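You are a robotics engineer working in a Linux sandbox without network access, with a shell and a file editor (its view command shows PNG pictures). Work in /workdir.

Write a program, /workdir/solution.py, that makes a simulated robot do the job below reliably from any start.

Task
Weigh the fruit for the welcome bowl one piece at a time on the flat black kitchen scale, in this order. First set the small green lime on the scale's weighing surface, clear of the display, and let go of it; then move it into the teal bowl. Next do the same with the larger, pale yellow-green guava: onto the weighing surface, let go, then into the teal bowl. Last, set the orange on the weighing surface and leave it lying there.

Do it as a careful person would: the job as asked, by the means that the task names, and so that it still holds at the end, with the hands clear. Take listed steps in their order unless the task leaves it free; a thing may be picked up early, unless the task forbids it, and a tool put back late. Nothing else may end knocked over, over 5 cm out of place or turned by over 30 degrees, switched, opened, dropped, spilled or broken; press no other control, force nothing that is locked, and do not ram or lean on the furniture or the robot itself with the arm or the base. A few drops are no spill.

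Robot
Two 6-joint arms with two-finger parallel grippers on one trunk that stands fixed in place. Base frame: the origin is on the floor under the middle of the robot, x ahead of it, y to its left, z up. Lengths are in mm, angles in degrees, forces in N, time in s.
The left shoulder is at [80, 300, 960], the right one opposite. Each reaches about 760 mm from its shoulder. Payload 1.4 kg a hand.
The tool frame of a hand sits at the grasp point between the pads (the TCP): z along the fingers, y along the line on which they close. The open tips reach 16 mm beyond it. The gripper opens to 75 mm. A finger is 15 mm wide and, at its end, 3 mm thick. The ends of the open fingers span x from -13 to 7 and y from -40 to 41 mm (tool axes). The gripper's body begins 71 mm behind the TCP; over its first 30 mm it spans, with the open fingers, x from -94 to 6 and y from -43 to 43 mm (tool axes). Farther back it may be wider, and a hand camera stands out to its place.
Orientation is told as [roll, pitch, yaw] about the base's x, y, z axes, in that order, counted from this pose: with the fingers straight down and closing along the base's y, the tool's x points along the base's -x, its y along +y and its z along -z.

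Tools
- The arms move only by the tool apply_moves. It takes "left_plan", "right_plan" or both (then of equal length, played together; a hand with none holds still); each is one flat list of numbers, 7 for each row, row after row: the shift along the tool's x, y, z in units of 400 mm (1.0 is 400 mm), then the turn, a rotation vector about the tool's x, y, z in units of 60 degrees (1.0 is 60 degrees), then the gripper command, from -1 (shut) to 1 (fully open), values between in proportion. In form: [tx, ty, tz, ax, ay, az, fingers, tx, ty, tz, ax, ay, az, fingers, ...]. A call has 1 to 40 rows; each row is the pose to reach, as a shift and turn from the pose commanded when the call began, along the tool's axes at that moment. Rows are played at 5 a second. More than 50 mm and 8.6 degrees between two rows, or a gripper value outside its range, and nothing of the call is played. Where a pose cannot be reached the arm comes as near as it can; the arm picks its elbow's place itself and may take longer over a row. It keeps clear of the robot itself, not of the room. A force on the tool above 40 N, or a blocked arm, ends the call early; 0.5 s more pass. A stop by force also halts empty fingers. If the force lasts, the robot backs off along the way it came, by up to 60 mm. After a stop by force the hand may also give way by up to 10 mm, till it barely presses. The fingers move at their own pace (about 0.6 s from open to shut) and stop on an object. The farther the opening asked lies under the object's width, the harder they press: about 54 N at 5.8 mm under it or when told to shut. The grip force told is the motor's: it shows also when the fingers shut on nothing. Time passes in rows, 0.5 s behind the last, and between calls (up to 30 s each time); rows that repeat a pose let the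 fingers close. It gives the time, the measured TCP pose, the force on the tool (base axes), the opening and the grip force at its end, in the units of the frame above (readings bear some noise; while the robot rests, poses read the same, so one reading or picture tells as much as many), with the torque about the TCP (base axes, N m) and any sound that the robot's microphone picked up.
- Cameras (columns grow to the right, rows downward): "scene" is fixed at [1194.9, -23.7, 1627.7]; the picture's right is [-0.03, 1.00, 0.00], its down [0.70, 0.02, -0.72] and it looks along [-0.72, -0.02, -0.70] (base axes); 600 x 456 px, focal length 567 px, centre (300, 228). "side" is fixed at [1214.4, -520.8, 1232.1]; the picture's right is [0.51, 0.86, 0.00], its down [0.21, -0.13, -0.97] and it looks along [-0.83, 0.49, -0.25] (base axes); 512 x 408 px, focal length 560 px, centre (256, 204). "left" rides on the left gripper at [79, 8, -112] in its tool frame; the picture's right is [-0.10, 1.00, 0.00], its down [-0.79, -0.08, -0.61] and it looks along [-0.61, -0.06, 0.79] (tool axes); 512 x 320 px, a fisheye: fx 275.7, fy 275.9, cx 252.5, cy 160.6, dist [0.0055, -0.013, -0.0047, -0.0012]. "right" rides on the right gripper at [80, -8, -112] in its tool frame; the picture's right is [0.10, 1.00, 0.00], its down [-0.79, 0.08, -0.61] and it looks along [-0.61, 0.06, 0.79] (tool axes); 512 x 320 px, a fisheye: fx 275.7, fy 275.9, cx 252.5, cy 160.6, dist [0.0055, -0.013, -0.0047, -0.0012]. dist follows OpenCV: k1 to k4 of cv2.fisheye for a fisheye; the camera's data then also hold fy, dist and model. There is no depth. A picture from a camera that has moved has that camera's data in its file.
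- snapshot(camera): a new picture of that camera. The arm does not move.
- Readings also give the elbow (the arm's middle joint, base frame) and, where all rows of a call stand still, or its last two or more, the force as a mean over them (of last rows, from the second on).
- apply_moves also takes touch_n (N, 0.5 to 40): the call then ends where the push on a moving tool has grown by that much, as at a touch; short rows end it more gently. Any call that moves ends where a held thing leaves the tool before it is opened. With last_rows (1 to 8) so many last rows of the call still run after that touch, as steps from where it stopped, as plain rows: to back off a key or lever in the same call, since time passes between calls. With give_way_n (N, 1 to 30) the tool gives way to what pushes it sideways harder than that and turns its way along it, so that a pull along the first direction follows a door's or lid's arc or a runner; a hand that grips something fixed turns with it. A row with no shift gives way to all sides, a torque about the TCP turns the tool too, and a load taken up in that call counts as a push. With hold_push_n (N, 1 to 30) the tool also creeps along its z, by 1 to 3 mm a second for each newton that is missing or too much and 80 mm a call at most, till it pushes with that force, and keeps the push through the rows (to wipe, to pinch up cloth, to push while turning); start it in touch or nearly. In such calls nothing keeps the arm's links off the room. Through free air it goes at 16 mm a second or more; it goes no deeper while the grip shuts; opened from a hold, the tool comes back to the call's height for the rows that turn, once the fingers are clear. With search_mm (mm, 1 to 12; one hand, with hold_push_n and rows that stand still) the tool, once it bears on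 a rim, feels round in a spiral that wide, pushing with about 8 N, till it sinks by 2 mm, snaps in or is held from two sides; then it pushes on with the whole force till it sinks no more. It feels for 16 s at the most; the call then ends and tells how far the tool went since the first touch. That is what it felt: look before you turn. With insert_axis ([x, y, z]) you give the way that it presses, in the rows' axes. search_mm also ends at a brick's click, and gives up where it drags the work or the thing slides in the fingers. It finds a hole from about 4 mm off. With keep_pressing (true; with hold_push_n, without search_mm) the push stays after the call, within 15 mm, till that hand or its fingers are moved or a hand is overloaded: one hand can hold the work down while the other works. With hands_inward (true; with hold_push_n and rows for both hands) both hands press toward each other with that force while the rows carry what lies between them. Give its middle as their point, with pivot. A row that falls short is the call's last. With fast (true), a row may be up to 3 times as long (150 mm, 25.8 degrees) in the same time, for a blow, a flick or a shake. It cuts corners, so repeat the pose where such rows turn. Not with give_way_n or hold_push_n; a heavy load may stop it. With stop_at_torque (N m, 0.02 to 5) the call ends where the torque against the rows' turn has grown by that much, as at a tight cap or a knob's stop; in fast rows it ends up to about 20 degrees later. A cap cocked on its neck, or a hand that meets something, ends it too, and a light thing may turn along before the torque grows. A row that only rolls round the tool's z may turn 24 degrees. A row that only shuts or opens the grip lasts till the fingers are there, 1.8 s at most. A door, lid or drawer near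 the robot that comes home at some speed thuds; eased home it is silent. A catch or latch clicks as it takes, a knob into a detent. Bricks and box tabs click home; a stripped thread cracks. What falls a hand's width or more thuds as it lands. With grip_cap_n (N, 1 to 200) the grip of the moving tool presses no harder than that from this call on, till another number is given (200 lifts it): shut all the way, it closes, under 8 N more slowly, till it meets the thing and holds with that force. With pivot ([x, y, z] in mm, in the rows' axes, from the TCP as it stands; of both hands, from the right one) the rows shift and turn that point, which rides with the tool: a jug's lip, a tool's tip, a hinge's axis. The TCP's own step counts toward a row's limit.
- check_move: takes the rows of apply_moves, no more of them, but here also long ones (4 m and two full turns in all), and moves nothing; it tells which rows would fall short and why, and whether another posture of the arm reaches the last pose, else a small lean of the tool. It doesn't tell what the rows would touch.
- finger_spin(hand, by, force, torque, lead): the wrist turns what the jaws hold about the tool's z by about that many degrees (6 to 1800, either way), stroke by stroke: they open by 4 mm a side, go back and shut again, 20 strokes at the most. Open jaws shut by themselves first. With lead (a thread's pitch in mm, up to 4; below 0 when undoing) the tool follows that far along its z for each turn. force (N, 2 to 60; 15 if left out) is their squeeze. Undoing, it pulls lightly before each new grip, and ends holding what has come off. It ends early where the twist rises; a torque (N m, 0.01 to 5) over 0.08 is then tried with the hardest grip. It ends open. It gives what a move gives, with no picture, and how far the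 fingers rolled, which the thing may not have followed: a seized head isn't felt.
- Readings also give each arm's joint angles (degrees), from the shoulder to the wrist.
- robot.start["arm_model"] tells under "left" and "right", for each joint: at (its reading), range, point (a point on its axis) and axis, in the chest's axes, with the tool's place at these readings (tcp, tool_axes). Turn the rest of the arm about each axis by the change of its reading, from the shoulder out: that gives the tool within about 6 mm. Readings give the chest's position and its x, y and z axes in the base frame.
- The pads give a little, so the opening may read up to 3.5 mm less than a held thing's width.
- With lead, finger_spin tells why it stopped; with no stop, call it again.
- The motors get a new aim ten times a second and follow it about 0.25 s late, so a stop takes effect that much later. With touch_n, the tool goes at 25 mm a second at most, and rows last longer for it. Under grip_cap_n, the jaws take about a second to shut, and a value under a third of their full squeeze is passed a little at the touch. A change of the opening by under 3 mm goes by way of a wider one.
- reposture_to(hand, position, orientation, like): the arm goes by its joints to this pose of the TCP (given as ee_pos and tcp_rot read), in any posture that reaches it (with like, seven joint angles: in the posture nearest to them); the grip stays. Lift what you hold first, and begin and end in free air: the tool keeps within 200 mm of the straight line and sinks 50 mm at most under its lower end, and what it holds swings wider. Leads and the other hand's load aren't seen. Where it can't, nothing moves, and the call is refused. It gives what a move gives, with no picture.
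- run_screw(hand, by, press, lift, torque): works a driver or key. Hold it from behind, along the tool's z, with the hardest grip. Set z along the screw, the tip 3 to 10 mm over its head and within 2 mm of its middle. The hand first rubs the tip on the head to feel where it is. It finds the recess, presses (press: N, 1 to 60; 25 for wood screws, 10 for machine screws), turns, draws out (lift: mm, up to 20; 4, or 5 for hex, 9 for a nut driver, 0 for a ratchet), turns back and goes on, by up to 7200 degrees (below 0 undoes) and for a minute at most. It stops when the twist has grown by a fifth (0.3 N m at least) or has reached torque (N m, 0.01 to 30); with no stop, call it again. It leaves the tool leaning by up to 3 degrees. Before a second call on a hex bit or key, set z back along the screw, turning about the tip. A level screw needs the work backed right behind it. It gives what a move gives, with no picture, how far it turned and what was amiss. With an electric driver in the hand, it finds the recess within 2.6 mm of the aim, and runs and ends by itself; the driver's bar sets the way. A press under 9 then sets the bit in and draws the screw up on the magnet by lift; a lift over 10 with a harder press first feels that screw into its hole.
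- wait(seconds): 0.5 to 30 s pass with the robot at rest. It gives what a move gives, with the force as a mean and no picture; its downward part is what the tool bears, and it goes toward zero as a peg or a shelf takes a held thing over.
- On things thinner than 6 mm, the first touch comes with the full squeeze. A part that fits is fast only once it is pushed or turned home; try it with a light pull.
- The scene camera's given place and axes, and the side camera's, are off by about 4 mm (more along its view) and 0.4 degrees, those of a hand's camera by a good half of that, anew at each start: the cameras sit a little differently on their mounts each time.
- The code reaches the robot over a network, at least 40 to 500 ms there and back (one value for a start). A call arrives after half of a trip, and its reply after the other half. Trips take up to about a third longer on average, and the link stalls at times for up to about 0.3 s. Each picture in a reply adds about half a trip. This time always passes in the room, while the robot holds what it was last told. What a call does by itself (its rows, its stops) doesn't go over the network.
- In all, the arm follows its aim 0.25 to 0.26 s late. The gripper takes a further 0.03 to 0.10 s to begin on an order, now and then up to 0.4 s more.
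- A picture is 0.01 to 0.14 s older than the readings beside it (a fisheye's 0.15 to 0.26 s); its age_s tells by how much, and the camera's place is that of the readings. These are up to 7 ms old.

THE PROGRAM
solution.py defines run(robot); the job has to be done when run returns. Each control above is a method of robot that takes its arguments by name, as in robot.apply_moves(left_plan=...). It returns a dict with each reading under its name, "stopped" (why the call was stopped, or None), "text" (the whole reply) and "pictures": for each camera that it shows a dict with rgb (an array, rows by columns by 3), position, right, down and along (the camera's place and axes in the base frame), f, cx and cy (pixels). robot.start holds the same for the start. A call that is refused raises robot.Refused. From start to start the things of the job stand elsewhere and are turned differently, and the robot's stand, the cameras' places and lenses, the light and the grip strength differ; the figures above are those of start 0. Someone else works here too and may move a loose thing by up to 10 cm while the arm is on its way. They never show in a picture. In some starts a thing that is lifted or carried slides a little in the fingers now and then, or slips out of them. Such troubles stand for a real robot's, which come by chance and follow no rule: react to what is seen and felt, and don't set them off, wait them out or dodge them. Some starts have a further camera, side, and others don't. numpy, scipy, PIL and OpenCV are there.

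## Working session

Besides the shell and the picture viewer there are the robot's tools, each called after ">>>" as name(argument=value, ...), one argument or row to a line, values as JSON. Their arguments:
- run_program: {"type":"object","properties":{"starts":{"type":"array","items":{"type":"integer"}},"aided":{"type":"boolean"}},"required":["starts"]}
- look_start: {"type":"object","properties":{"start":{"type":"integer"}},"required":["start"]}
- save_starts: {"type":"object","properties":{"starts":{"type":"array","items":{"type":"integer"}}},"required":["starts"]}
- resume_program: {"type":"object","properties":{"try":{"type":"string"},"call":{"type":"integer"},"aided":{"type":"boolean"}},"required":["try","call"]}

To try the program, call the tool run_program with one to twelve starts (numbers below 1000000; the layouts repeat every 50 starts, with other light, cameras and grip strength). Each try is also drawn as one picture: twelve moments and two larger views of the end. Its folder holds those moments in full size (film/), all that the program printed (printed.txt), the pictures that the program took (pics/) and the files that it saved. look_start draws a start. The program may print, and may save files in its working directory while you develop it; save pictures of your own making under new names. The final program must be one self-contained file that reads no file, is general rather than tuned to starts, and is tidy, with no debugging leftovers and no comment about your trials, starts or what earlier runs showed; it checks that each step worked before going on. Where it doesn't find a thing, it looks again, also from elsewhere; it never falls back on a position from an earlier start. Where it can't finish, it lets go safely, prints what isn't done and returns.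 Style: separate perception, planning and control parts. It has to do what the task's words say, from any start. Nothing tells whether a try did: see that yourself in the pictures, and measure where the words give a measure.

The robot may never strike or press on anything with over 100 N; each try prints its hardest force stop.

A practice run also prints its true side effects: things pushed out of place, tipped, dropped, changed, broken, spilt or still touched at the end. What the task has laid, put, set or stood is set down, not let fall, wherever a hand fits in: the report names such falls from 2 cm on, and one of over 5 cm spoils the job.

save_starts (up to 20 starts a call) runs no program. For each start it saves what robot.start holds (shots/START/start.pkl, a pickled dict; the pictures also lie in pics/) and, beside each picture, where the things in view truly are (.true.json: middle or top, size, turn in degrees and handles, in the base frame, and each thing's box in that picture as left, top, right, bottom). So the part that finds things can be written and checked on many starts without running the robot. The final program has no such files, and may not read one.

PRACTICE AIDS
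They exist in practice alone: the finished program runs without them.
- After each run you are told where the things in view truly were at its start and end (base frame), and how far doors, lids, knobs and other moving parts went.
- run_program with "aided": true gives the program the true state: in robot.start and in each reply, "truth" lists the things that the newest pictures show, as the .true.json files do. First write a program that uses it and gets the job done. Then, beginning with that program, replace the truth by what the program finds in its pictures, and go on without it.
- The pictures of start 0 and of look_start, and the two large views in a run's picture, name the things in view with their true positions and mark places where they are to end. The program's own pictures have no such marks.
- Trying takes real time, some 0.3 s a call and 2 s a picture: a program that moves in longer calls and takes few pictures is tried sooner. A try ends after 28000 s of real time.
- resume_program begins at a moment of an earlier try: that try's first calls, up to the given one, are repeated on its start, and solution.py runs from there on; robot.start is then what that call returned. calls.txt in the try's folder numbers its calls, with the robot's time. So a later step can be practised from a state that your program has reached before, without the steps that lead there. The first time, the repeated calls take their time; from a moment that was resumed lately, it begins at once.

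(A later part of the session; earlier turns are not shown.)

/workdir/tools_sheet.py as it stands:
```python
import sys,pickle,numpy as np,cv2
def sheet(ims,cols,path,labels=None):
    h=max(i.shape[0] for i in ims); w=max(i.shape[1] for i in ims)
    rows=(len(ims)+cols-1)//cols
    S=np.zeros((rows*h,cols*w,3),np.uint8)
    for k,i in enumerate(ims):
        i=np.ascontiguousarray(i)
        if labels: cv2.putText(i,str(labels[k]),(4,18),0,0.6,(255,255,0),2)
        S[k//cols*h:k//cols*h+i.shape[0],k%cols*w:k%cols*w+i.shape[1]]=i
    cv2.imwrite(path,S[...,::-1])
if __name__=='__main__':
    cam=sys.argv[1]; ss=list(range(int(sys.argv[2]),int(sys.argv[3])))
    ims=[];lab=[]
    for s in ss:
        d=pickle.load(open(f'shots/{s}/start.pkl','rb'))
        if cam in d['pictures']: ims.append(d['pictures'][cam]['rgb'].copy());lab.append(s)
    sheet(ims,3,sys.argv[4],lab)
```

View /workdir/view/s0.png

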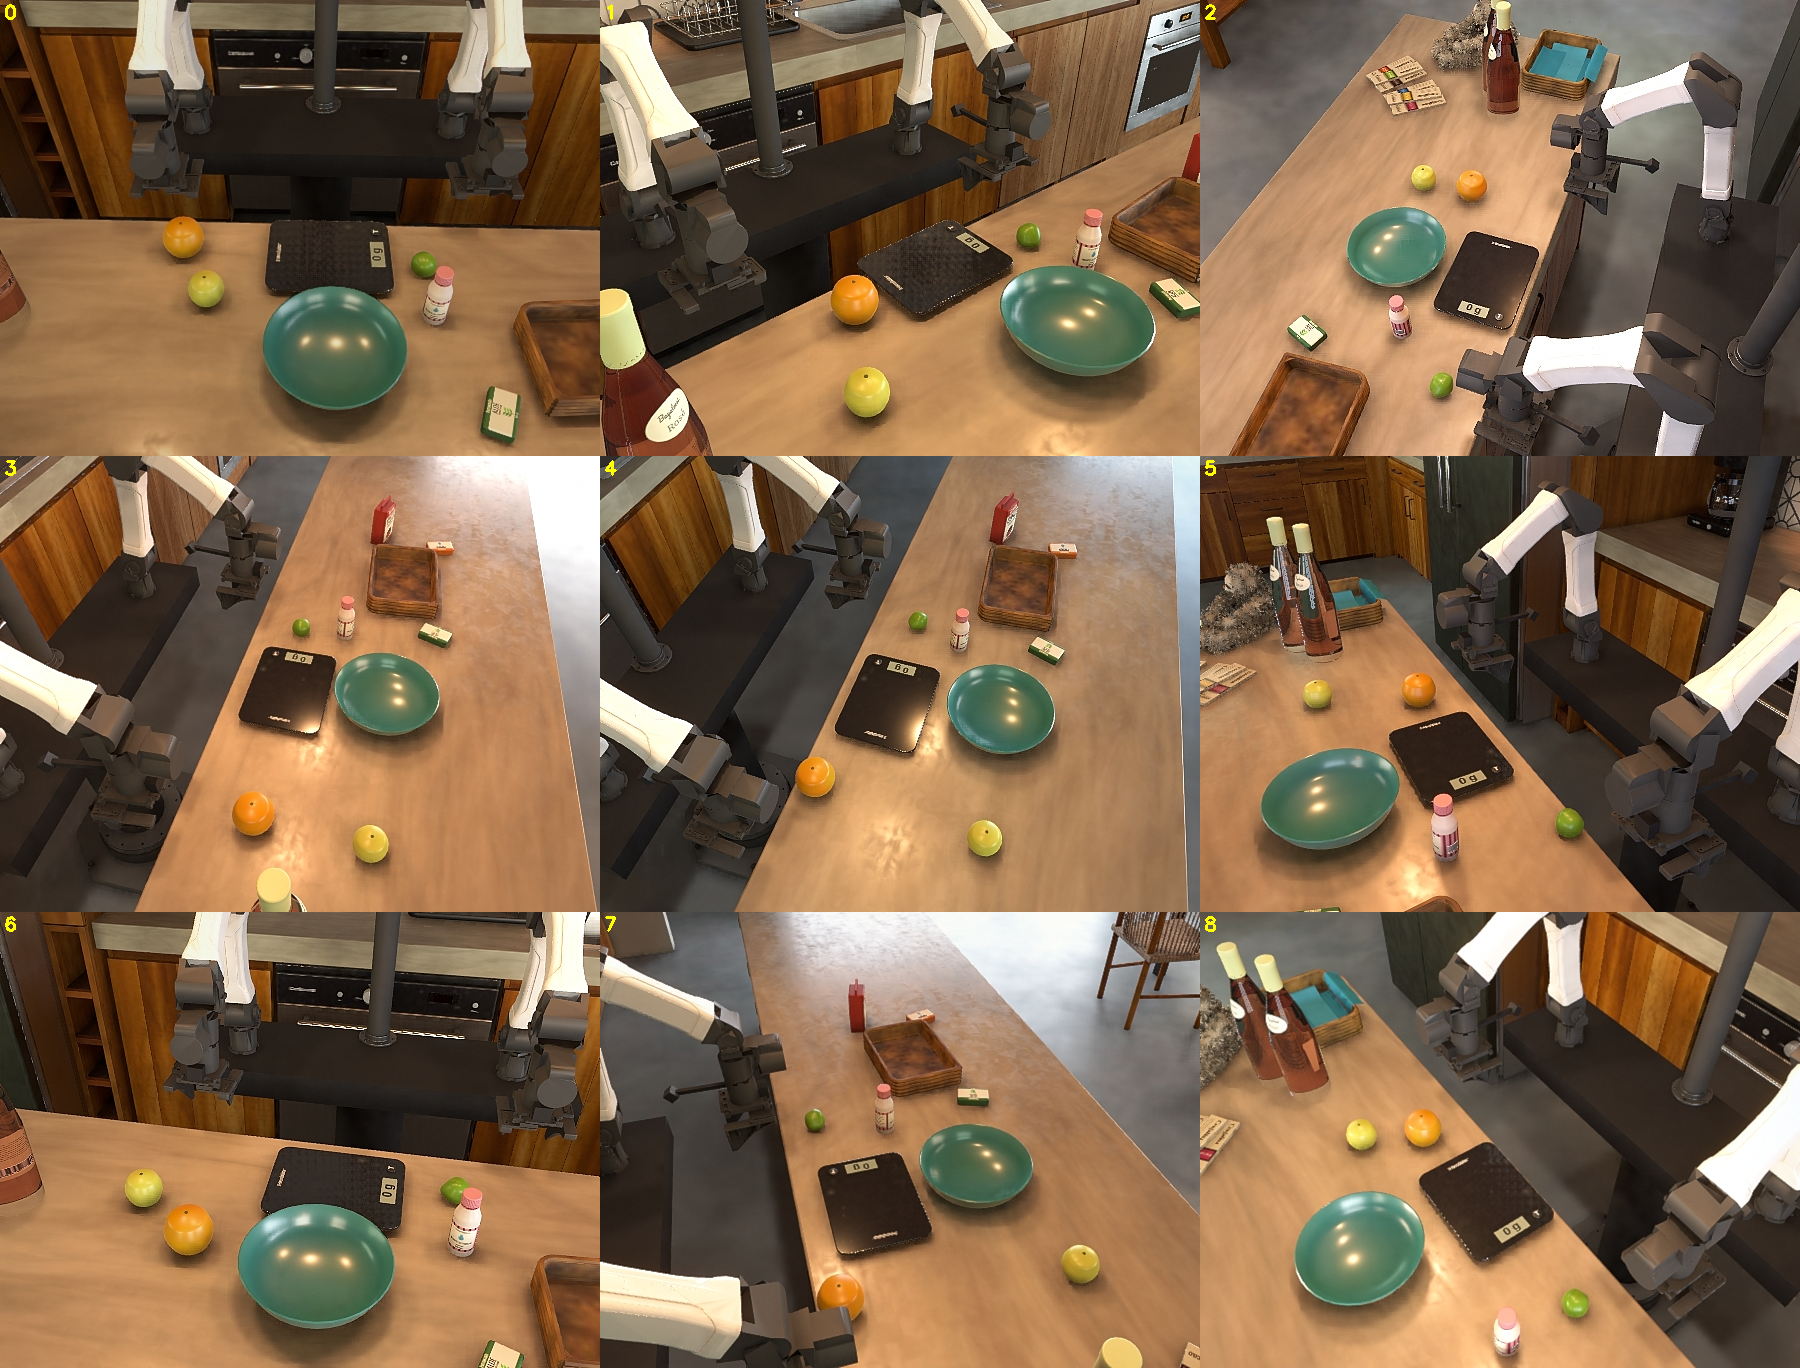

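View /workdir/view/s1.png

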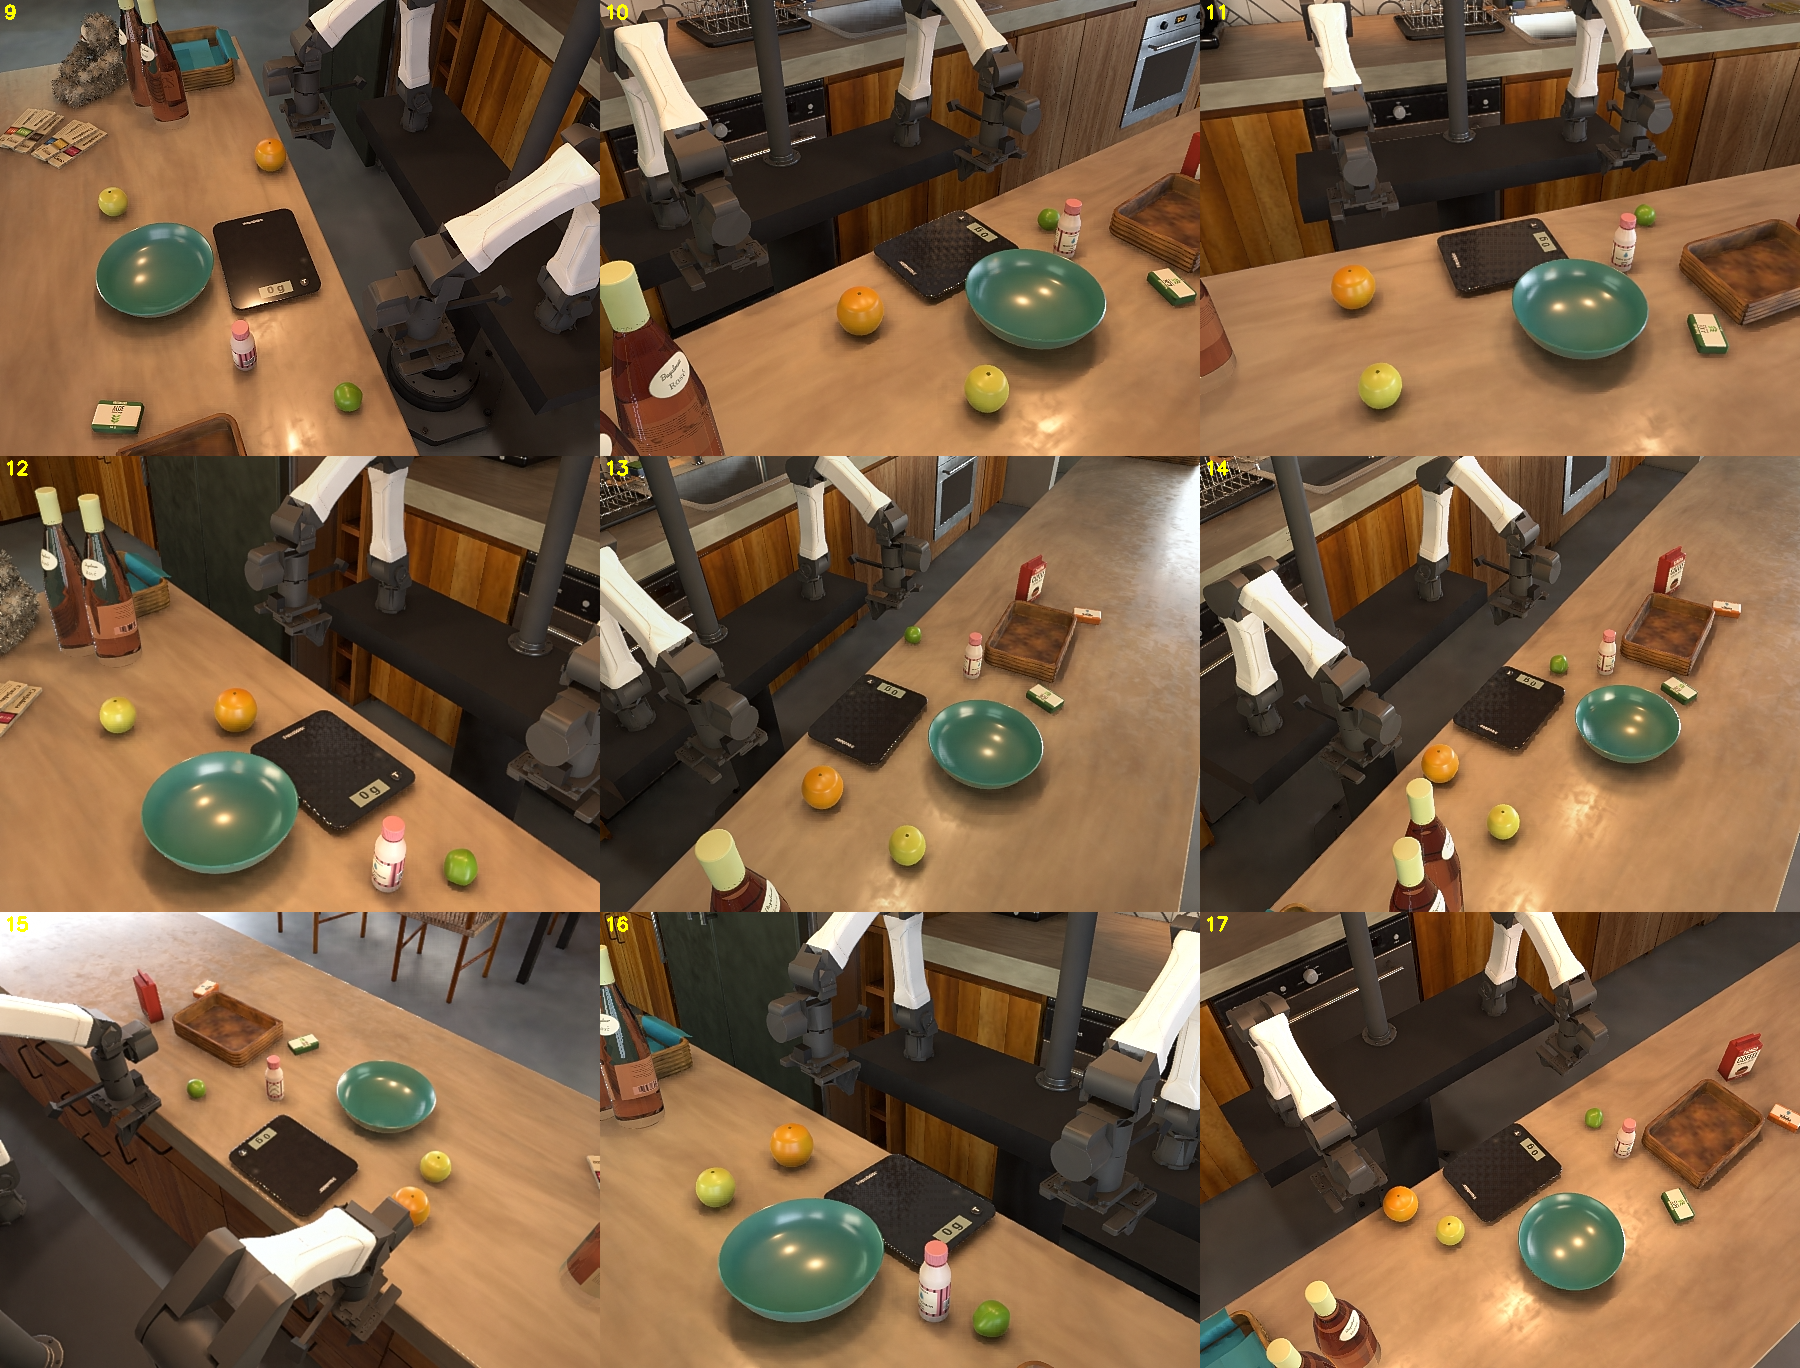

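```bash
cd /workdir; python3 tools_sheet.py side 0 12 view/s2.png; python3 tools_sheet.py scene 18 27 view/s3.png
python3 - <<'E'
import json,pickle,numpy as np,glob
for s in range(35):
    d=pickle.load(open(f'shots/{s}/start.pkl','rb'))
    T={}
    for f in glob.glob(f'shots/{s}/pics/*.true.json'):
        for o in json.load(open(f))['things']: T[o['name']]=o
    def r(n):
        c=T[n].get('centre',T[n].get('top'))
        return '%s(%4d,%4d) L%3d R%3d'%(n[-5:],c[0],c[1],np.hypot(c[0]-60,c[1]-300),np.hypot(c[0]-60,c[1]+300))
    print(s,'side' in d['pictures'],*[r(n) for n in ['lime','guava','orange','kitchen scale pan','welcome fruit bowl']],T['kitchen scale']['yaw'],T['body lotion bottle']['centre'], T['kitchen scale']['foot_top_z'])
E
```

```text
0 True lime( 522, 175) L478 R662 guava( 596,-195) L729 R546 range( 484,-252) L696 R426 e pan( 500,  -9) L537 R527  bowl( 716,  14) L715 R727 180.0 [620.0, 180.0, 930.0] [875.0, 893.0]
1 True lime( 516, 208) L465 R682 guava( 632,-227) L777 R576 range( 483,-142) L611 R451 e pan( 470,  12) L501 R515  bowl( 719,  70) L697 R755 180.0 [620.0, 230.0, 930.0] [875.0, 893.0]
2 True lime( 498, 269) L439 R718 guava( 740,-206) L847 R686 range( 620,-213) L759 R566 e pan( 500,  -8) L537 R528  bowl( 701,  20) L699 R716 180.0 [620.0, 180.0, 930.0] [875.0, 893.0]
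3 True lime( 518, 217) L465 R690 guava( 748,-280) L899 R688 range( 547,-275) L753 R487 e pan( 535,  12) L555 R568  bowl( 735,  30) L726 R751 180.0 [620.0, 230.0, 930.0] [875.0, 893.0]
4 True lime( 514, 265) L455 R724 guava( 767,-204) L868 R713 range( 449,-187) L623 R405 e pan( 520,  12) L542 R555  bowl( 742,  52) L725 R767 180.0 [620.0, 230.0, 930.0] [875.0, 893.0]
5 True lime( 431, 179) L390 R605 guava( 706,-360) L923 R648 range( 514,-269) L727 R455 e pan( 531, -88) L610 R516  bowl( 749, -18) L758 R744 180.0 [620.0, 130.0, 930.0] [875.0, 893.0]
6 True lime( 511, 172) L468 R652 guava( 610,-317) L826 R550 range( 690,-215) L813 R635 e pan( 532, -38) L580 R539  bowl( 732, -20) L744 R728 180.0 [620.0, 180.0, 930.0] [875.0, 893.0]
7 True lime( 478, 280) L418 R714 guava( 828,-212) L923 R773 range( 444,-169) L606 R405 e pan( 542,  12) L561 R574  bowl( 742,  30) L733 R757 180.0 [620.0, 230.0, 930.0] [875.0, 893.0]
8 True lime( 495, 244) L438 R696 guava( 621,-266) L796 R562 range( 515,-206) L680 R464 e pan( 500, -28) L548 R517  bowl( 734, -23) L747 R728 180.0 [620.0, 230.0, 930.0] [875.0, 893.0]
9 True lime( 481, 346) L423 R771 guava( 805,-192) L892 R752 range( 454,-233) L662 R399 e pan( 536,  12) L556 R569  bowl( 736,  30) L727 R752 180.0 [620.0, 230.0, 930.0] [875.0, 893.0]
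10 True lime( 548, 272) L488 R751 guava( 773,-115) L824 R736 range( 555,-170) L682 R511 e pan( 500,  34) L514 R552  bowl( 700,  52) L686 R730 180.0 [620.0, 230.0, 930.0] [875.0, 893.0]
11 True lime( 509, 246) L452 R706 guava( 775,-332) L954 R715 range( 562,-345) L817 R504 e pan( 527, -88) L607 R512  bowl( 738, -16) L748 R735 180.0 [620.0, 130.0, 930.0] [875.0, 893.0]
12 True lime( 541, 283) L481 R755 guava( 746,-272) L893 R686 range( 590,-152) L696 R550 e pan( 539,  12) L558 R571  bowl( 739,  30) L730 R754 180.0 [620.0, 230.0, 930.0] [875.0, 893.0]
13 True lime( 439, 228) L385 R649 guava( 717,-286) L880 R657 range( 537,-268) L741 R478 e pan( 500, -82) L582 R491  bowl( 742, -43) L763 R728 180.0 [620.0, 180.0, 930.0] [875.0, 893.0]
14 True lime( 526, 174) L482 R664 guava( 653,-278) L828 R593 range( 480,-229) L675 R425 e pan( 500, -17) L542 R523  bowl( 747,  46) L732 R769 180.0 [620.0, 230.0, 930.0] [875.0, 893.0]
15 True lime( 505, 267) L446 R720 guava( 670,-259) L827 R611 range( 554,-276) L758 R494 e pan( 500, -56) L565 R503  bowl( 747, -80) L785 R721 180.0 [620.0, 130.0, 930.0] [875.0, 893.0]
16 True lime( 592, 298) L532 R800 guava( 685,-156) L773 R641 range( 538,-155) L659 R499 e pan( 500,  57) L502 R566  bowl( 700,  75) L678 R741 -180.0 [620.0, 230.0, 930.0] [875.0, 893.0]
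17 True lime( 519, 235) L463 R704 guava( 555,-196) L700 R505 range( 445,-243) L665 R389 e pan( 500, -36) L553 R513  bowl( 730, -27) L745 R723 180.0 [620.0, 230.0, 930.0] [875.0, 893.0]
18 True lime( 430,  98) L421 R543 guava( 672,-322) L872 R612 range( 502,-372) L804 R447 e pan( 500,-123) L610 R474  bowl( 739, -87) L781 R711 180.0 [620.0, 130.0, 930.0] [875.0, 893.0]
19 True lime( 459, 310) L399 R728 guava( 653,-201) L776 R601 range( 547,-281) L758 R487 e pan( 500, -10) L538 R526  bowl( 700,   8) L703 R710 180.0 [620.0, 180.0, 930.0] [875.0, 893.0]
20 True lime( 514, 223) L460 R692 guava( 681,-239) L822 R623 range( 436,-302) L709 R376 e pan( 500, -74) L577 R494  bowl( 729,  -8) L736 R729 180.0 [620.0, 180.0, 930.0] [875.0, 893.0]
21 True lime( 578, 221) L523 R734 guava( 728,-295) L894 R668 range( 573,-353) L830 R515 e pan( 500, -42) L557 R510  bowl( 742,-105) L793 R709 180.0 [620.0, 130.0, 930.0] [875.0, 893.0]
22 True lime( 451, 195) L404 R630 guava( 814,-234) L923 R756 range( 592,-295) L798 R532 e pan( 530, -88) L609 R515  bowl( 732, -44) L754 R719 180.0 [620.0, 130.0, 930.0] [875.0, 893.0]
23 True lime( 494, 236) L438 R689 guava( 731,-251) L868 R672 range( 483,-268) L708 R424 e pan( 500, -85) L584 R489  bowl( 741, -48) L764 R726 180.0 [620.0, 180.0, 930.0] [875.0, 893.0]
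24 True lime( 415, 256) L357 R659 guava( 789,-263) L921 R729 range( 590,-269) L777 R530 e pan( 500, -27) L548 R517  bowl( 711, -35) L732 R702 180.0 [620.0, 230.0, 930.0] [875.0, 893.0]
25 True lime( 616, 259) L557 R788 guava( 719,-263) L866 R660 range( 587,-254) L764 R529 e pan( 544, -38) L590 R550  bowl( 744, -20) L755 R739 180.0 [620.0, 180.0, 930.0] [875.0, 893.0]
26 True lime( 441, 284) L381 R697 guava( 689,-222) L817 R633 range( 496,-326) L762 R436 e pan( 472, -38) L532 R488  bowl( 693, -28) L712 R688 180.0 [620.0, 180.0, 930.0] [875.0, 893.0]
27 True lime( 555, 116) L528 R646 guava( 808,-313) L967 R748 range( 653,-365) L890 R596 e pan( 500,-140) L622 R468  bowl( 717,-140) L790 R676 180.0 [620.0, 130.0, 930.0] [875.0, 893.0]
28 True lime( 525, 154) L487 R649 guava( 687,-255) L837 R628 range( 482,-271) L710 R422 e pan( 500, -35) L553 R513  bowl( 747, -21) L758 R741 180.0 [620.0, 230.0, 930.0] [875.0, 893.0]
29 True lime( 488, 257) L430 R702 guava( 681,-224) L812 R625 range( 474,-275) L708 R414 e pan( 500,   3) L530 R534  bowl( 700,  21) L698 R715 180.0 [620.0, 180.0, 930.0] [875.0, 893.0]
30 True lime( 533, 321) L473 R780 guava( 704,-140) L779 R663 range( 486,-191) L650 R439 e pan( 469,  12) L500 R514  bowl( 669,  30) L666 R692 180.0 [620.0, 230.0, 930.0] [875.0, 893.0]
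31 True lime( 456, 164) L418 R610 guava( 790,-175) L870 R740 range( 480,-280) L716 R420 e pan( 500, -18) L542 R522  bowl( 742, -12) L749 R740 180.0 [620.0, 230.0, 930.0] [875.0, 893.0]
32 True lime( 554, 269) L494 R753 guava( 620,-261) L792 R561 range( 455,-167) L611 R416 e pan( 545,  12) L564 R576  bowl( 745,  30) L736 R760 180.0 [620.0, 230.0, 930.0] [875.0, 893.0]
33 True lime( 498, 137) L467 R618 guava( 662,-221) L796 R607 range( 468,-204) L648 R419 e pan( 468, -38) L529 R484  bowl( 718,  -4) L724 R721 180.0 [620.0, 180.0, 930.0] [875.0, 893.0]
34 True lime( 544, 196) L495 R693 guava( 697,-175) L794 R649 range( 511,-226) L692 R457 e pan( 500, -31) L550 R515  bowl( 738,  37) L727 R757 180.0 [620.0, 230.0, 930.0] [875.0, 893.0]
```

View /workdir/view/s2.png

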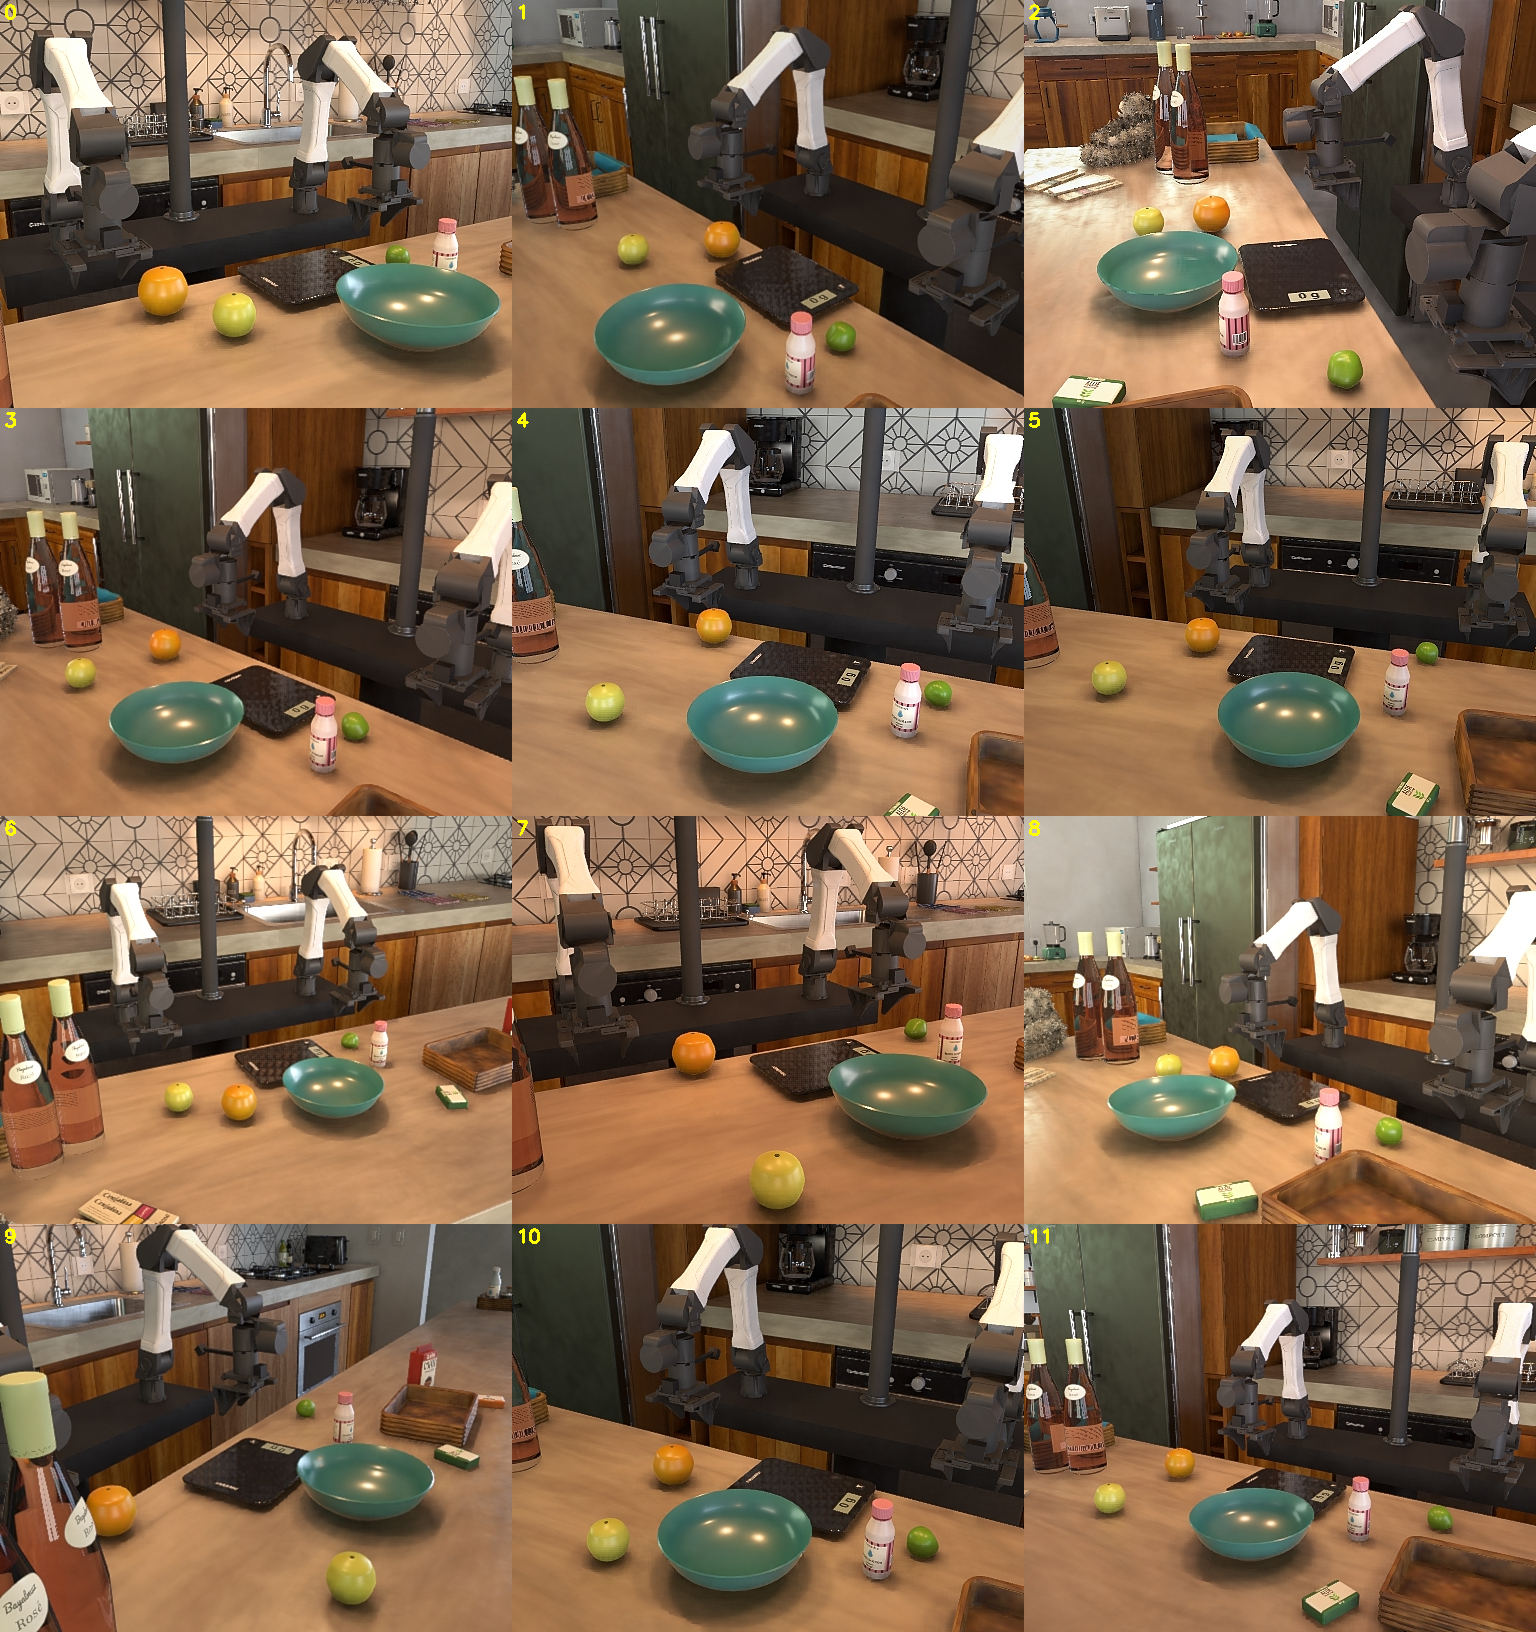

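```bash
cd /workdir; python3 - <<'E'
import pickle,numpy as np,cv2
from tools_sheet import sheet
def proj(c,P):
    d=np.asarray(P,float)-c['position']
    return c['cx']+c['f']*(d@c['right'])/(d@c['along']),c['cy']+c['f']*(d@c['down'])/(d@c['along'])
cands=[]
for s in range(35):
    d=pickle.load(open(f'shots/{s}/start.pkl','rb'))
    for cam in ['side','scene']:
        c=d['pictures'][cam]
        for h in ['left','right']:
            P=np.array(d[h+'_ee_pos'])+[30,0,110]
            u,v=proj(c,P); z=(P-c['position'])@c['along']
            H,W=c['rgb'].shape[:2]; r=190*c['f']/z
            if r*0.7<u<W-r*0.7 and r<v<H-r*0.8:
                dr=(P-c['position'])/np.linalg.norm(P-c['position'])
                cands.append((abs(dr[1]),z/c['f'],s,cam,h,u,v,r))
cands.sort(key=lambda a:a[1]-2*a[0])
ims=[];lab=[]
for a in cands[:6]:
    _,_,s,cam,h,u,v,r=a
    d=pickle.load(open(f'shots/{s}/start.pkl','rb')); c=d['pictures'][cam]
    k=300/r
    M=np.array([[k,0,300-k*u],[0,k,300-k*v]])
    im=cv2.warpAffine(c['rgb'],M,(600,600),flags=cv2.INTER_CUBIC)
    im=(255*(im/255.)**0.55).astype(np.uint8)
    T=np.array(d[h+'_ee_pos'])
    for P in [T,d['pictures'][h]['position'],T+[44,0,131],T+[83,0,166],T+[44,0,240]]:
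        x,y=proj(c,P); cv2.circle(im,(int(k*(x-u)+300),int(k*(y-v)+300)),3,(255,0,0),-1)
    ims.append(im);lab.append(f'{s} {cam} {h} {a[0]:.2f}')
sheet(ims,3,'view/hand.png',lab)
E
```

```text
(no output)
```

View /workdir/view/hand.png

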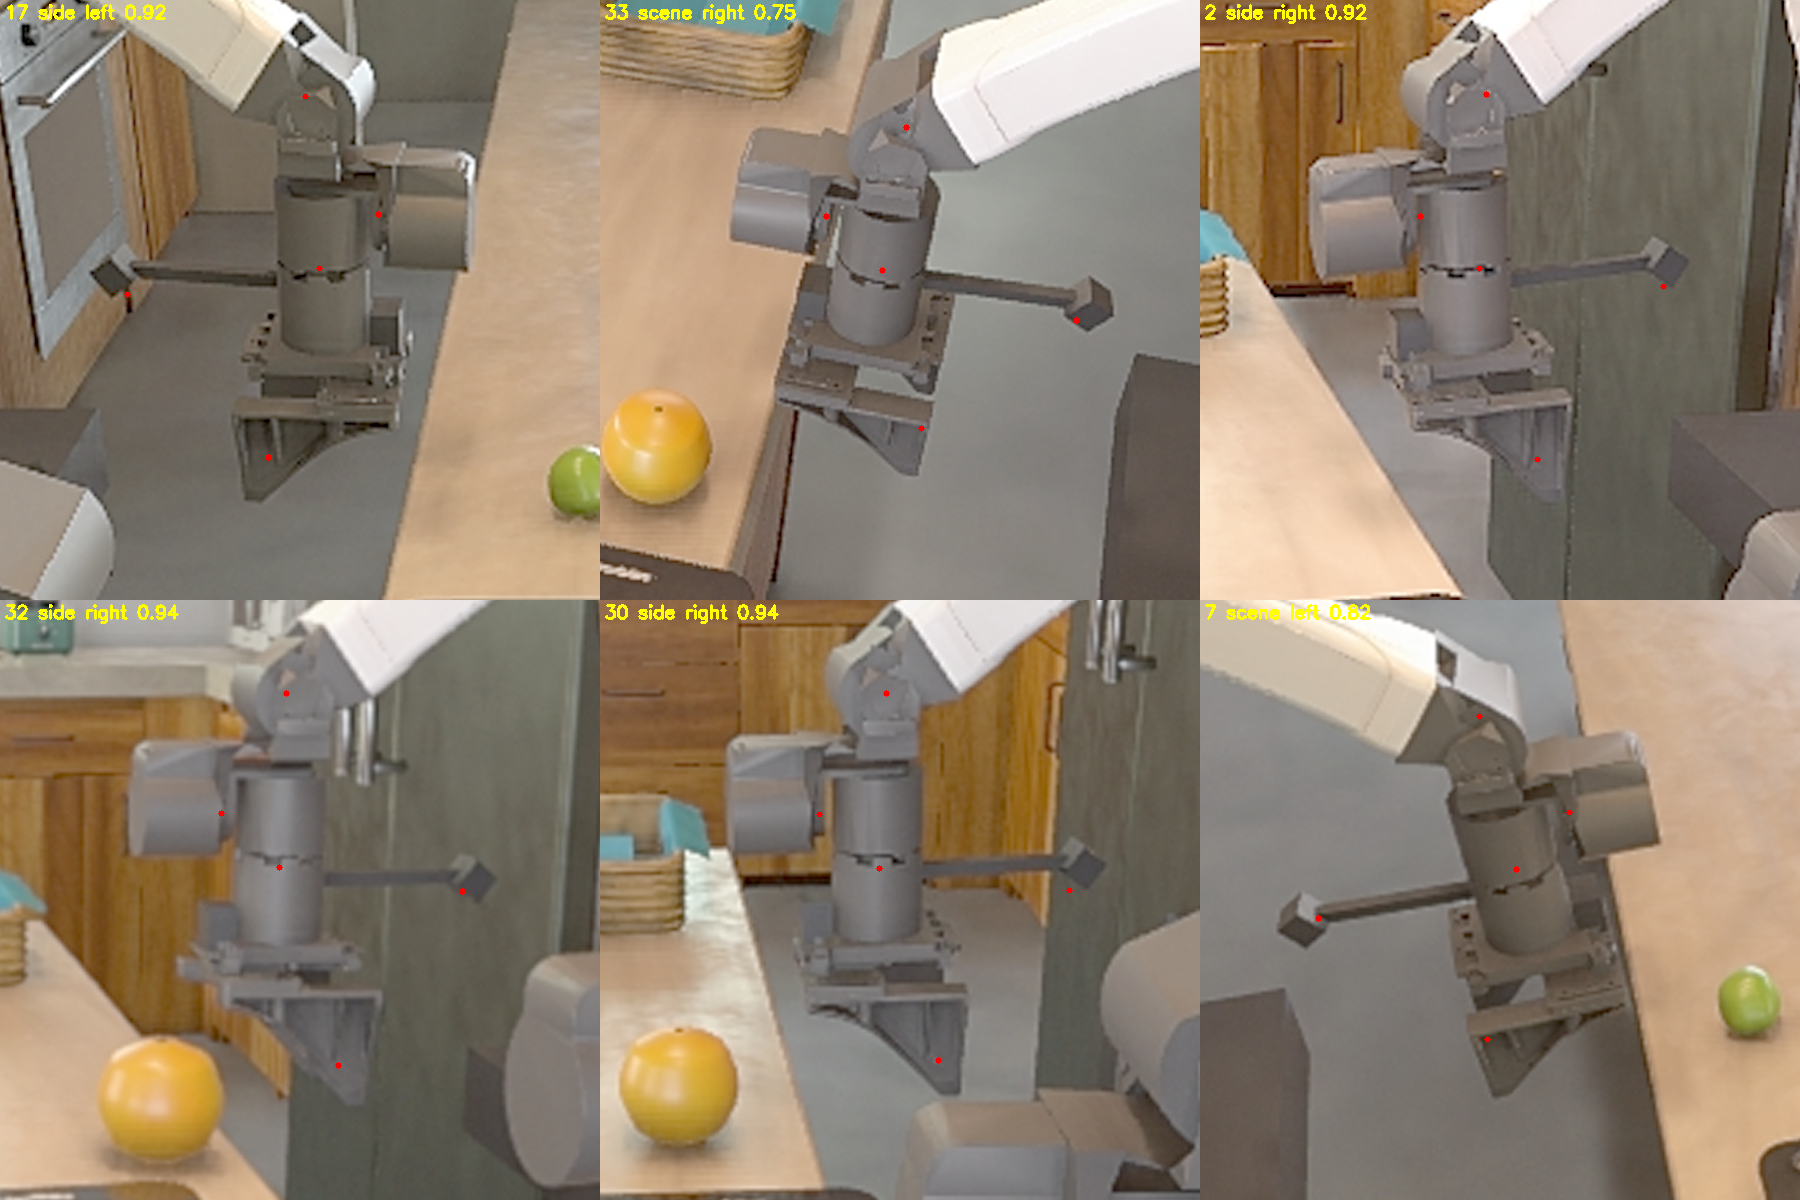

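```bash
cd /workdir; cat > kin_explore.py <<'E'
import pickle,numpy as np
from scipy.spatial.transform import Rotation as Rot
from scipy.optimize import minimize
d=pickle.load(open('shots/0/start.pkl','rb'))
m=d['arm_model']['right']
def fk(q):
    R=np.eye(3);t=np.zeros(3)
    for i in [0,1,3,4,5,6]:
        a=np.array(m['axis'][i]);p=np.array(m['point'][i])
        r=Rot.from_rotvec(a/np.linalg.norm(a)*np.radians(q[i]-m['at'][i])).as_matrix()
        t=t+R@(p-r@p);R=R@r
    return R@np.array(m['tcp'])+t+[0,0,960],R@np.array(m['tool_axes']).T
def pts(w,cam=True):
    P=[]
    for s in(-1,1):
        for x in(-13,7):P.append([x,s*(w/2+3),16])
        for x in(-80,12):P.append([x,s*(w/2+20),-45]);P.append([x,s*(w/2+20),-56])
        for x in(-94,6):P.append([x,s*43,-71]);P.append([x,s*43,-101])
    P=np.array(P);r=np.zeros(len(P))
    if cam:P=np.vstack([P,[88,-9,-124]]);r=np.append(r,17)
    return P,r
for cam in(True,False):
  for margin in (3,8):
    for off in ([0,0,0],[0,0,10]):
      for zc,w in((904,75),):
        best=None
        for q6 in (0,45,-45,90,-90,115,-115):
            def full(x):return [0,x[0],0,x[1],x[2],x[3],x[4]]
            def c(x):
                p,R=fk(full(x));return p+R@off
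            P,r=pts(w,cam)
            res=minimize(lambda x:-np.hypot(c(x)[0]-60,c(x)[1]+300)/10,[70,30,20,90,q6],bounds=[(-88,118),(14,175),(-88,88),(2,178),(-116,116)],
              constraints=[dict(type='eq',fun=lambda x:c(x)[2]-zc),dict(type='ineq',fun=lambda x:(lambda p,R:(p+P@R.T)[:,2]-r-875-margin)(*fk(full(x))))],method='SLSQP')
            p,R=fk(full(res.x))
            if res.success:print(cam,margin,off,q6,'reach %.0f'%(-res.fun*10),res.x.round(),'tilt %.0f'%np.degrees(np.arccos(-R[2,2])),'yincl %.0f'%np.degrees(np.arcsin(R[2,1])))
E
python3 kin_explore.py
```

```text
True 3 [0, 0, 0] 0 reach 718 [ 79.  14.  26.  85. -24.] tilt 61 yincl -18
True 3 [0, 0, 0] 45 reach 711 [78. 14. 29. 95. 24.] tilt 59 yincl 17
True 3 [0, 0, 0] -45 reach 718 [ 79.  14.  26.  85. -24.] tilt 61 yincl -18
True 3 [0, 0, 0] 90 reach 632 [ 78.  14.  64.  55. 116.] tilt 41 yincl 8
True 3 [0, 0, 0] -90 reach 632 [  78.   14.   64.  125. -116.] tilt 41 yincl -8
True 3 [0, 0, 0] 115 reach 632 [ 78.  14.  64.  55. 116.] tilt 41 yincl 8
True 3 [0, 0, 0] -115 reach 632 [  78.   14.   64.  125. -116.] tilt 41 yincl -8
True 3 [0, 0, 10] 0 reach 741 [ 80.  14.  21.  83. -32.] tilt 65 yincl -26
True 3 [0, 0, 10] 45 reach 733 [79. 14. 25. 97. 33.] tilt 62 yincl 26
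True 3 [0, 0, 10] -45 reach 741 [ 80.  14.  21.  83. -32.] tilt 65 yincl -26
True 3 [0, 0, 10] 90 reach 648 [ 72.  14.  64.  99. 106.] tilt 31 yincl 31
True 3 [0, 0, 10] -90 reach 648 [  72.   14.   64.   81. -106.] tilt 31 yincl -31
True 3 [0, 0, 10] 115 reach 671 [ 78.  14.  54.  63. 116.] tilt 43 yincl 20
True 3 [0, 0, 10] -115 reach 671 [  78.   14.   54.  117. -116.] tilt 43 yincl -20
True 8 [0, 0, 0] 0 reach 703 [ 78.  14.  31.  87. -13.] tilt 57 yincl -9
True 8 [0, 0, 0] 45 reach 699 [77. 14. 33. 93. 13.] tilt 56 yincl 9
True 8 [0, 0, 0] -45 reach 703 [ 78.  14.  31.  87. -13.] tilt 57 yincl -9
True 8 [0, 0, 0] 90 reach 699 [77. 14. 33. 93. 13.] tilt 56 yincl 9
True 8 [0, 0, 0] -90 reach 703 [ 78.  14.  31.  87. -13.] tilt 57 yincl -9
True 8 [0, 0, 0] 115 reach 612 [ 78.  14.  71.  51. 116.] tilt 42 yincl 1
True 8 [0, 0, 0] -115 reach 612 [  78.   14.   71.  129. -116.] tilt 42 yincl -1
True 8 [0, 0, 10] 0 reach 725 [ 78.  14.  27.  85. -23.] tilt 61 yincl -18
True 8 [0, 0, 10] 45 reach 719 [78. 14. 29. 95. 24.] tilt 59 yincl 18
True 8 [0, 0, 10] -45 reach 725 [ 78.  14.  27.  85. -23.] tilt 61 yincl -18
True 8 [0, 0, 10] 90 reach 646 [ 77.  14.  61.  58. 116.] tilt 41 yincl 12
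True 8 [0, 0, 10] -90 reach 646 [  77.   14.   61.  122. -116.] tilt 41 yincl -12
True 8 [0, 0, 10] 115 reach 646 [ 77.  14.  61.  58. 116.] tilt 41 yincl 12
True 8 [0, 0, 10] -115 reach 646 [  77.   14.   61.  122. -116.] tilt 41 yincl -12
False 3 [0, 0, 0] 0 reach 778 [ 94.  14. -24.  90.  -0.] tilt 96 yincl -0
False 3 [0, 0, 0] 45 reach 778 [ 94.  14. -24.  92.   8.] tilt 96 yincl 8
False 3 [0, 0, 0] -45 reach 778 [ 94.  14. -24.  88.  -8.] tilt 96 yincl -8
False 3 [0, 0, 0] 90 reach 632 [ 78.  14.  64.  55. 116.] tilt 41 yincl 8
False 3 [0, 0, 0] -90 reach 632 [  78.   14.   64.  125. -116.] tilt 41 yincl -8
False 3 [0, 0, 0] 115 reach 632 [ 78.  14.  64.  55. 116.] tilt 41 yincl 8
False 3 [0, 0, 0] -115 reach 632 [  78.   14.   64.  125. -116.] tilt 41 yincl -8
False 3 [0, 0, 10] 0 reach 788 [ 94.  14. -24.  90.  -0.] tilt 96 yincl -0
False 3 [0, 0, 10] 45 reach 788 [ 94.  14. -24.  92.   8.] tilt 96 yincl 8
False 3 [0, 0, 10] -45 reach 788 [ 94.  14. -24.  88.  -8.] tilt 96 yincl -8
False 3 [0, 0, 10] 90 reach 648 [ 72.  14.  64.  99. 106.] tilt 31 yincl 31
False 3 [0, 0, 10] -90 reach 648 [  72.   14.   64.   81. -106.] tilt 31 yincl -31
False 3 [0, 0, 10] 115 reach 671 [ 78.  14.  54.  63. 116.] tilt 43 yincl 20
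False 3 [0, 0, 10] -115 reach 671 [  78.   14.   54.  117. -116.] tilt 43 yincl -20
False 8 [0, 0, 0] 0 reach 778 [ 94.  14. -24.  90.  -0.] tilt 96 yincl -0
False 8 [0, 0, 0] 45 reach 778 [ 94.  14. -24.  91.   3.] tilt 96 yincl 3
False 8 [0, 0, 0] -45 reach 778 [ 94.  14. -24.  89.  -3.] tilt 96 yincl -3
False 8 [0, 0, 0] 90 reach 778 [ 94.  14. -24.  91.   3.] tilt 96 yincl 3
False 8 [0, 0, 0] -90 reach 778 [ 94.  14. -24.  89.  -3.] tilt 96 yincl -3
False 8 [0, 0, 0] 115 reach 612 [ 78.  14.  71.  51. 116.] tilt 42 yincl 1
False 8 [0, 0, 0] -115 reach 612 [  78.   14.   71.  129. -116.] tilt 42 yincl -1
False 8 [0, 0, 10] 0 reach 788 [ 94.  14. -24.  90.  -0.] tilt 96 yincl -0
False 8 [0, 0, 10] 45 reach 788 [ 94.  14. -24.  91.   2.] tilt 96 yincl 2
False 8 [0, 0, 10] -45 reach 788 [ 94.  14. -24.  89.  -2.] tilt 96 yincl -2
False 8 [0, 0, 10] 90 reach 646 [ 77.  14.  61.  58. 116.] tilt 41 yincl 12
False 8 [0, 0, 10] -90 reach 646 [  77.   14.   61.  122. -116.] tilt 41 yincl -12
False 8 [0, 0, 10] 115 reach 646 [ 77.  14.  61.  58. 116.] tilt 41 yincl 12
False 8 [0, 0, 10] -115 reach 646 [  77.   14.   61.  122. -116.] tilt 41 yincl -12
```

```bash
cd /workdir; cat > lib0.py <<'E'
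import numpy as np, pickle, time
from scipy.spatial.transform import Rotation as Rot
HOME=np.diag([-1.,1,-1])
def rpy2R(r): return Rot.from_euler('xyz',r,degrees=True).as_matrix()@HOME
def R2rpy(R): return Rot.from_matrix(R@HOME.T).as_euler('xyz',degrees=True)
def orient(az,tilt,roll=0):
    return Rot.from_euler('z',az,degrees=True).as_matrix()@Rot.from_euler('y',-tilt,degrees=True).as_matrix()@HOME@Rot.from_euler('z',roll,degrees=True).as_matrix()
class H:
    def __init__(s,robot): s.r=robot; s.last=robot.start; s.g={'left':1,'right':1}; s.log=[]
    def pose(s,h): return np.array(s.last[h+'_ee_pos']),rpy2R(s.last[h+'_tcp_rot'])
    def go(s,h,p,R,step=30,hold=0,g=None,**kw):
        p0,R0=s.pose(h)
        d=R0.T@(np.array(p)-p0); w=Rot.from_matrix(R0.T@R).as_rotvec(degrees=True)
        n=int(max(1,np.ceil(np.linalg.norm(d)/step),np.ceil(np.linalg.norm(w)/7)))
        if g is not None: s.g[h]=g
        rows=[[*(d*k/n/400),*(w*k/n/60),s.g[h]] for k in list(range(1,n+1))+[n]*hold]
        s.last=s.r.apply_moves(**{h+'_plan':[float(x) for r in rows for x in r]},**kw)
        p1,R1=s.pose(h)
        print('t%.1f'%s.last['time_s'],h,'aim',np.round(p),'err',np.round(p1-p,1),'rot',np.round(Rot.from_matrix(R1@R.T).as_rotvec(degrees=True),1),'F',s.last[h+'_wrist_force'],'q',s.last[h+'_joint angles'],'w',s.last[h+'_grip_width'],s.last[h+'_gripper_force'],s.last['stopped'],list(s.last.get('pictures',{})))
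        return s.last
    def snap(s,c,tag=''):
        r=s.r.snapshot(camera=c); s.log.append((tag,c,r,{k:v for k,v in s.last.items() if k!='pictures'})); return r
    def save(s): pickle.dump(s.log,open('log.pkl','wb'))
E
cat lib0.py > solution.py; cat >> solution.py <<'E'
def run(robot):
    h=H(robot)
    T={o['name']:o for o in robot.start['truth']['things']} if isinstance(robot.start['truth'],dict) else {o['name']:o for o in robot.start['truth']}
    r=h.go('right',[306,-300,1020],orient(0,0))
    print(r['text']); print(r.keys())
    r=h.snap('right'); print(r['text']); print(r.keys())
    for name,tilt in (('orange',15),('guava',35)):
        c=np.array(T[name]['centre']); az=np.degrees(np.arctan2(c[1]+300,c[0]-60)); R=orient(az,tilt)
        for back in (130,90,50):
            for k in range(2): h.go('right',c-R[:,2]*back,R)
            h.snap('right',f'{name}{back}')
        h.go('right',c-R[:,2]*130,R)
    h.snap('scene');h.snap('side')
    R=orient(0,70)
    h.go('right',[700,-300,1020],R);h.go('right',[760,-300,990],R);h.go('right',[760,-300,970],R)
    h.snap('scene');h.snap('side');h.snap('right')
    print(robot.check_move(right_plan=[0,0,0.2,0,0,0,1]))
    h.save()
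E
```

```text
(no output)
```

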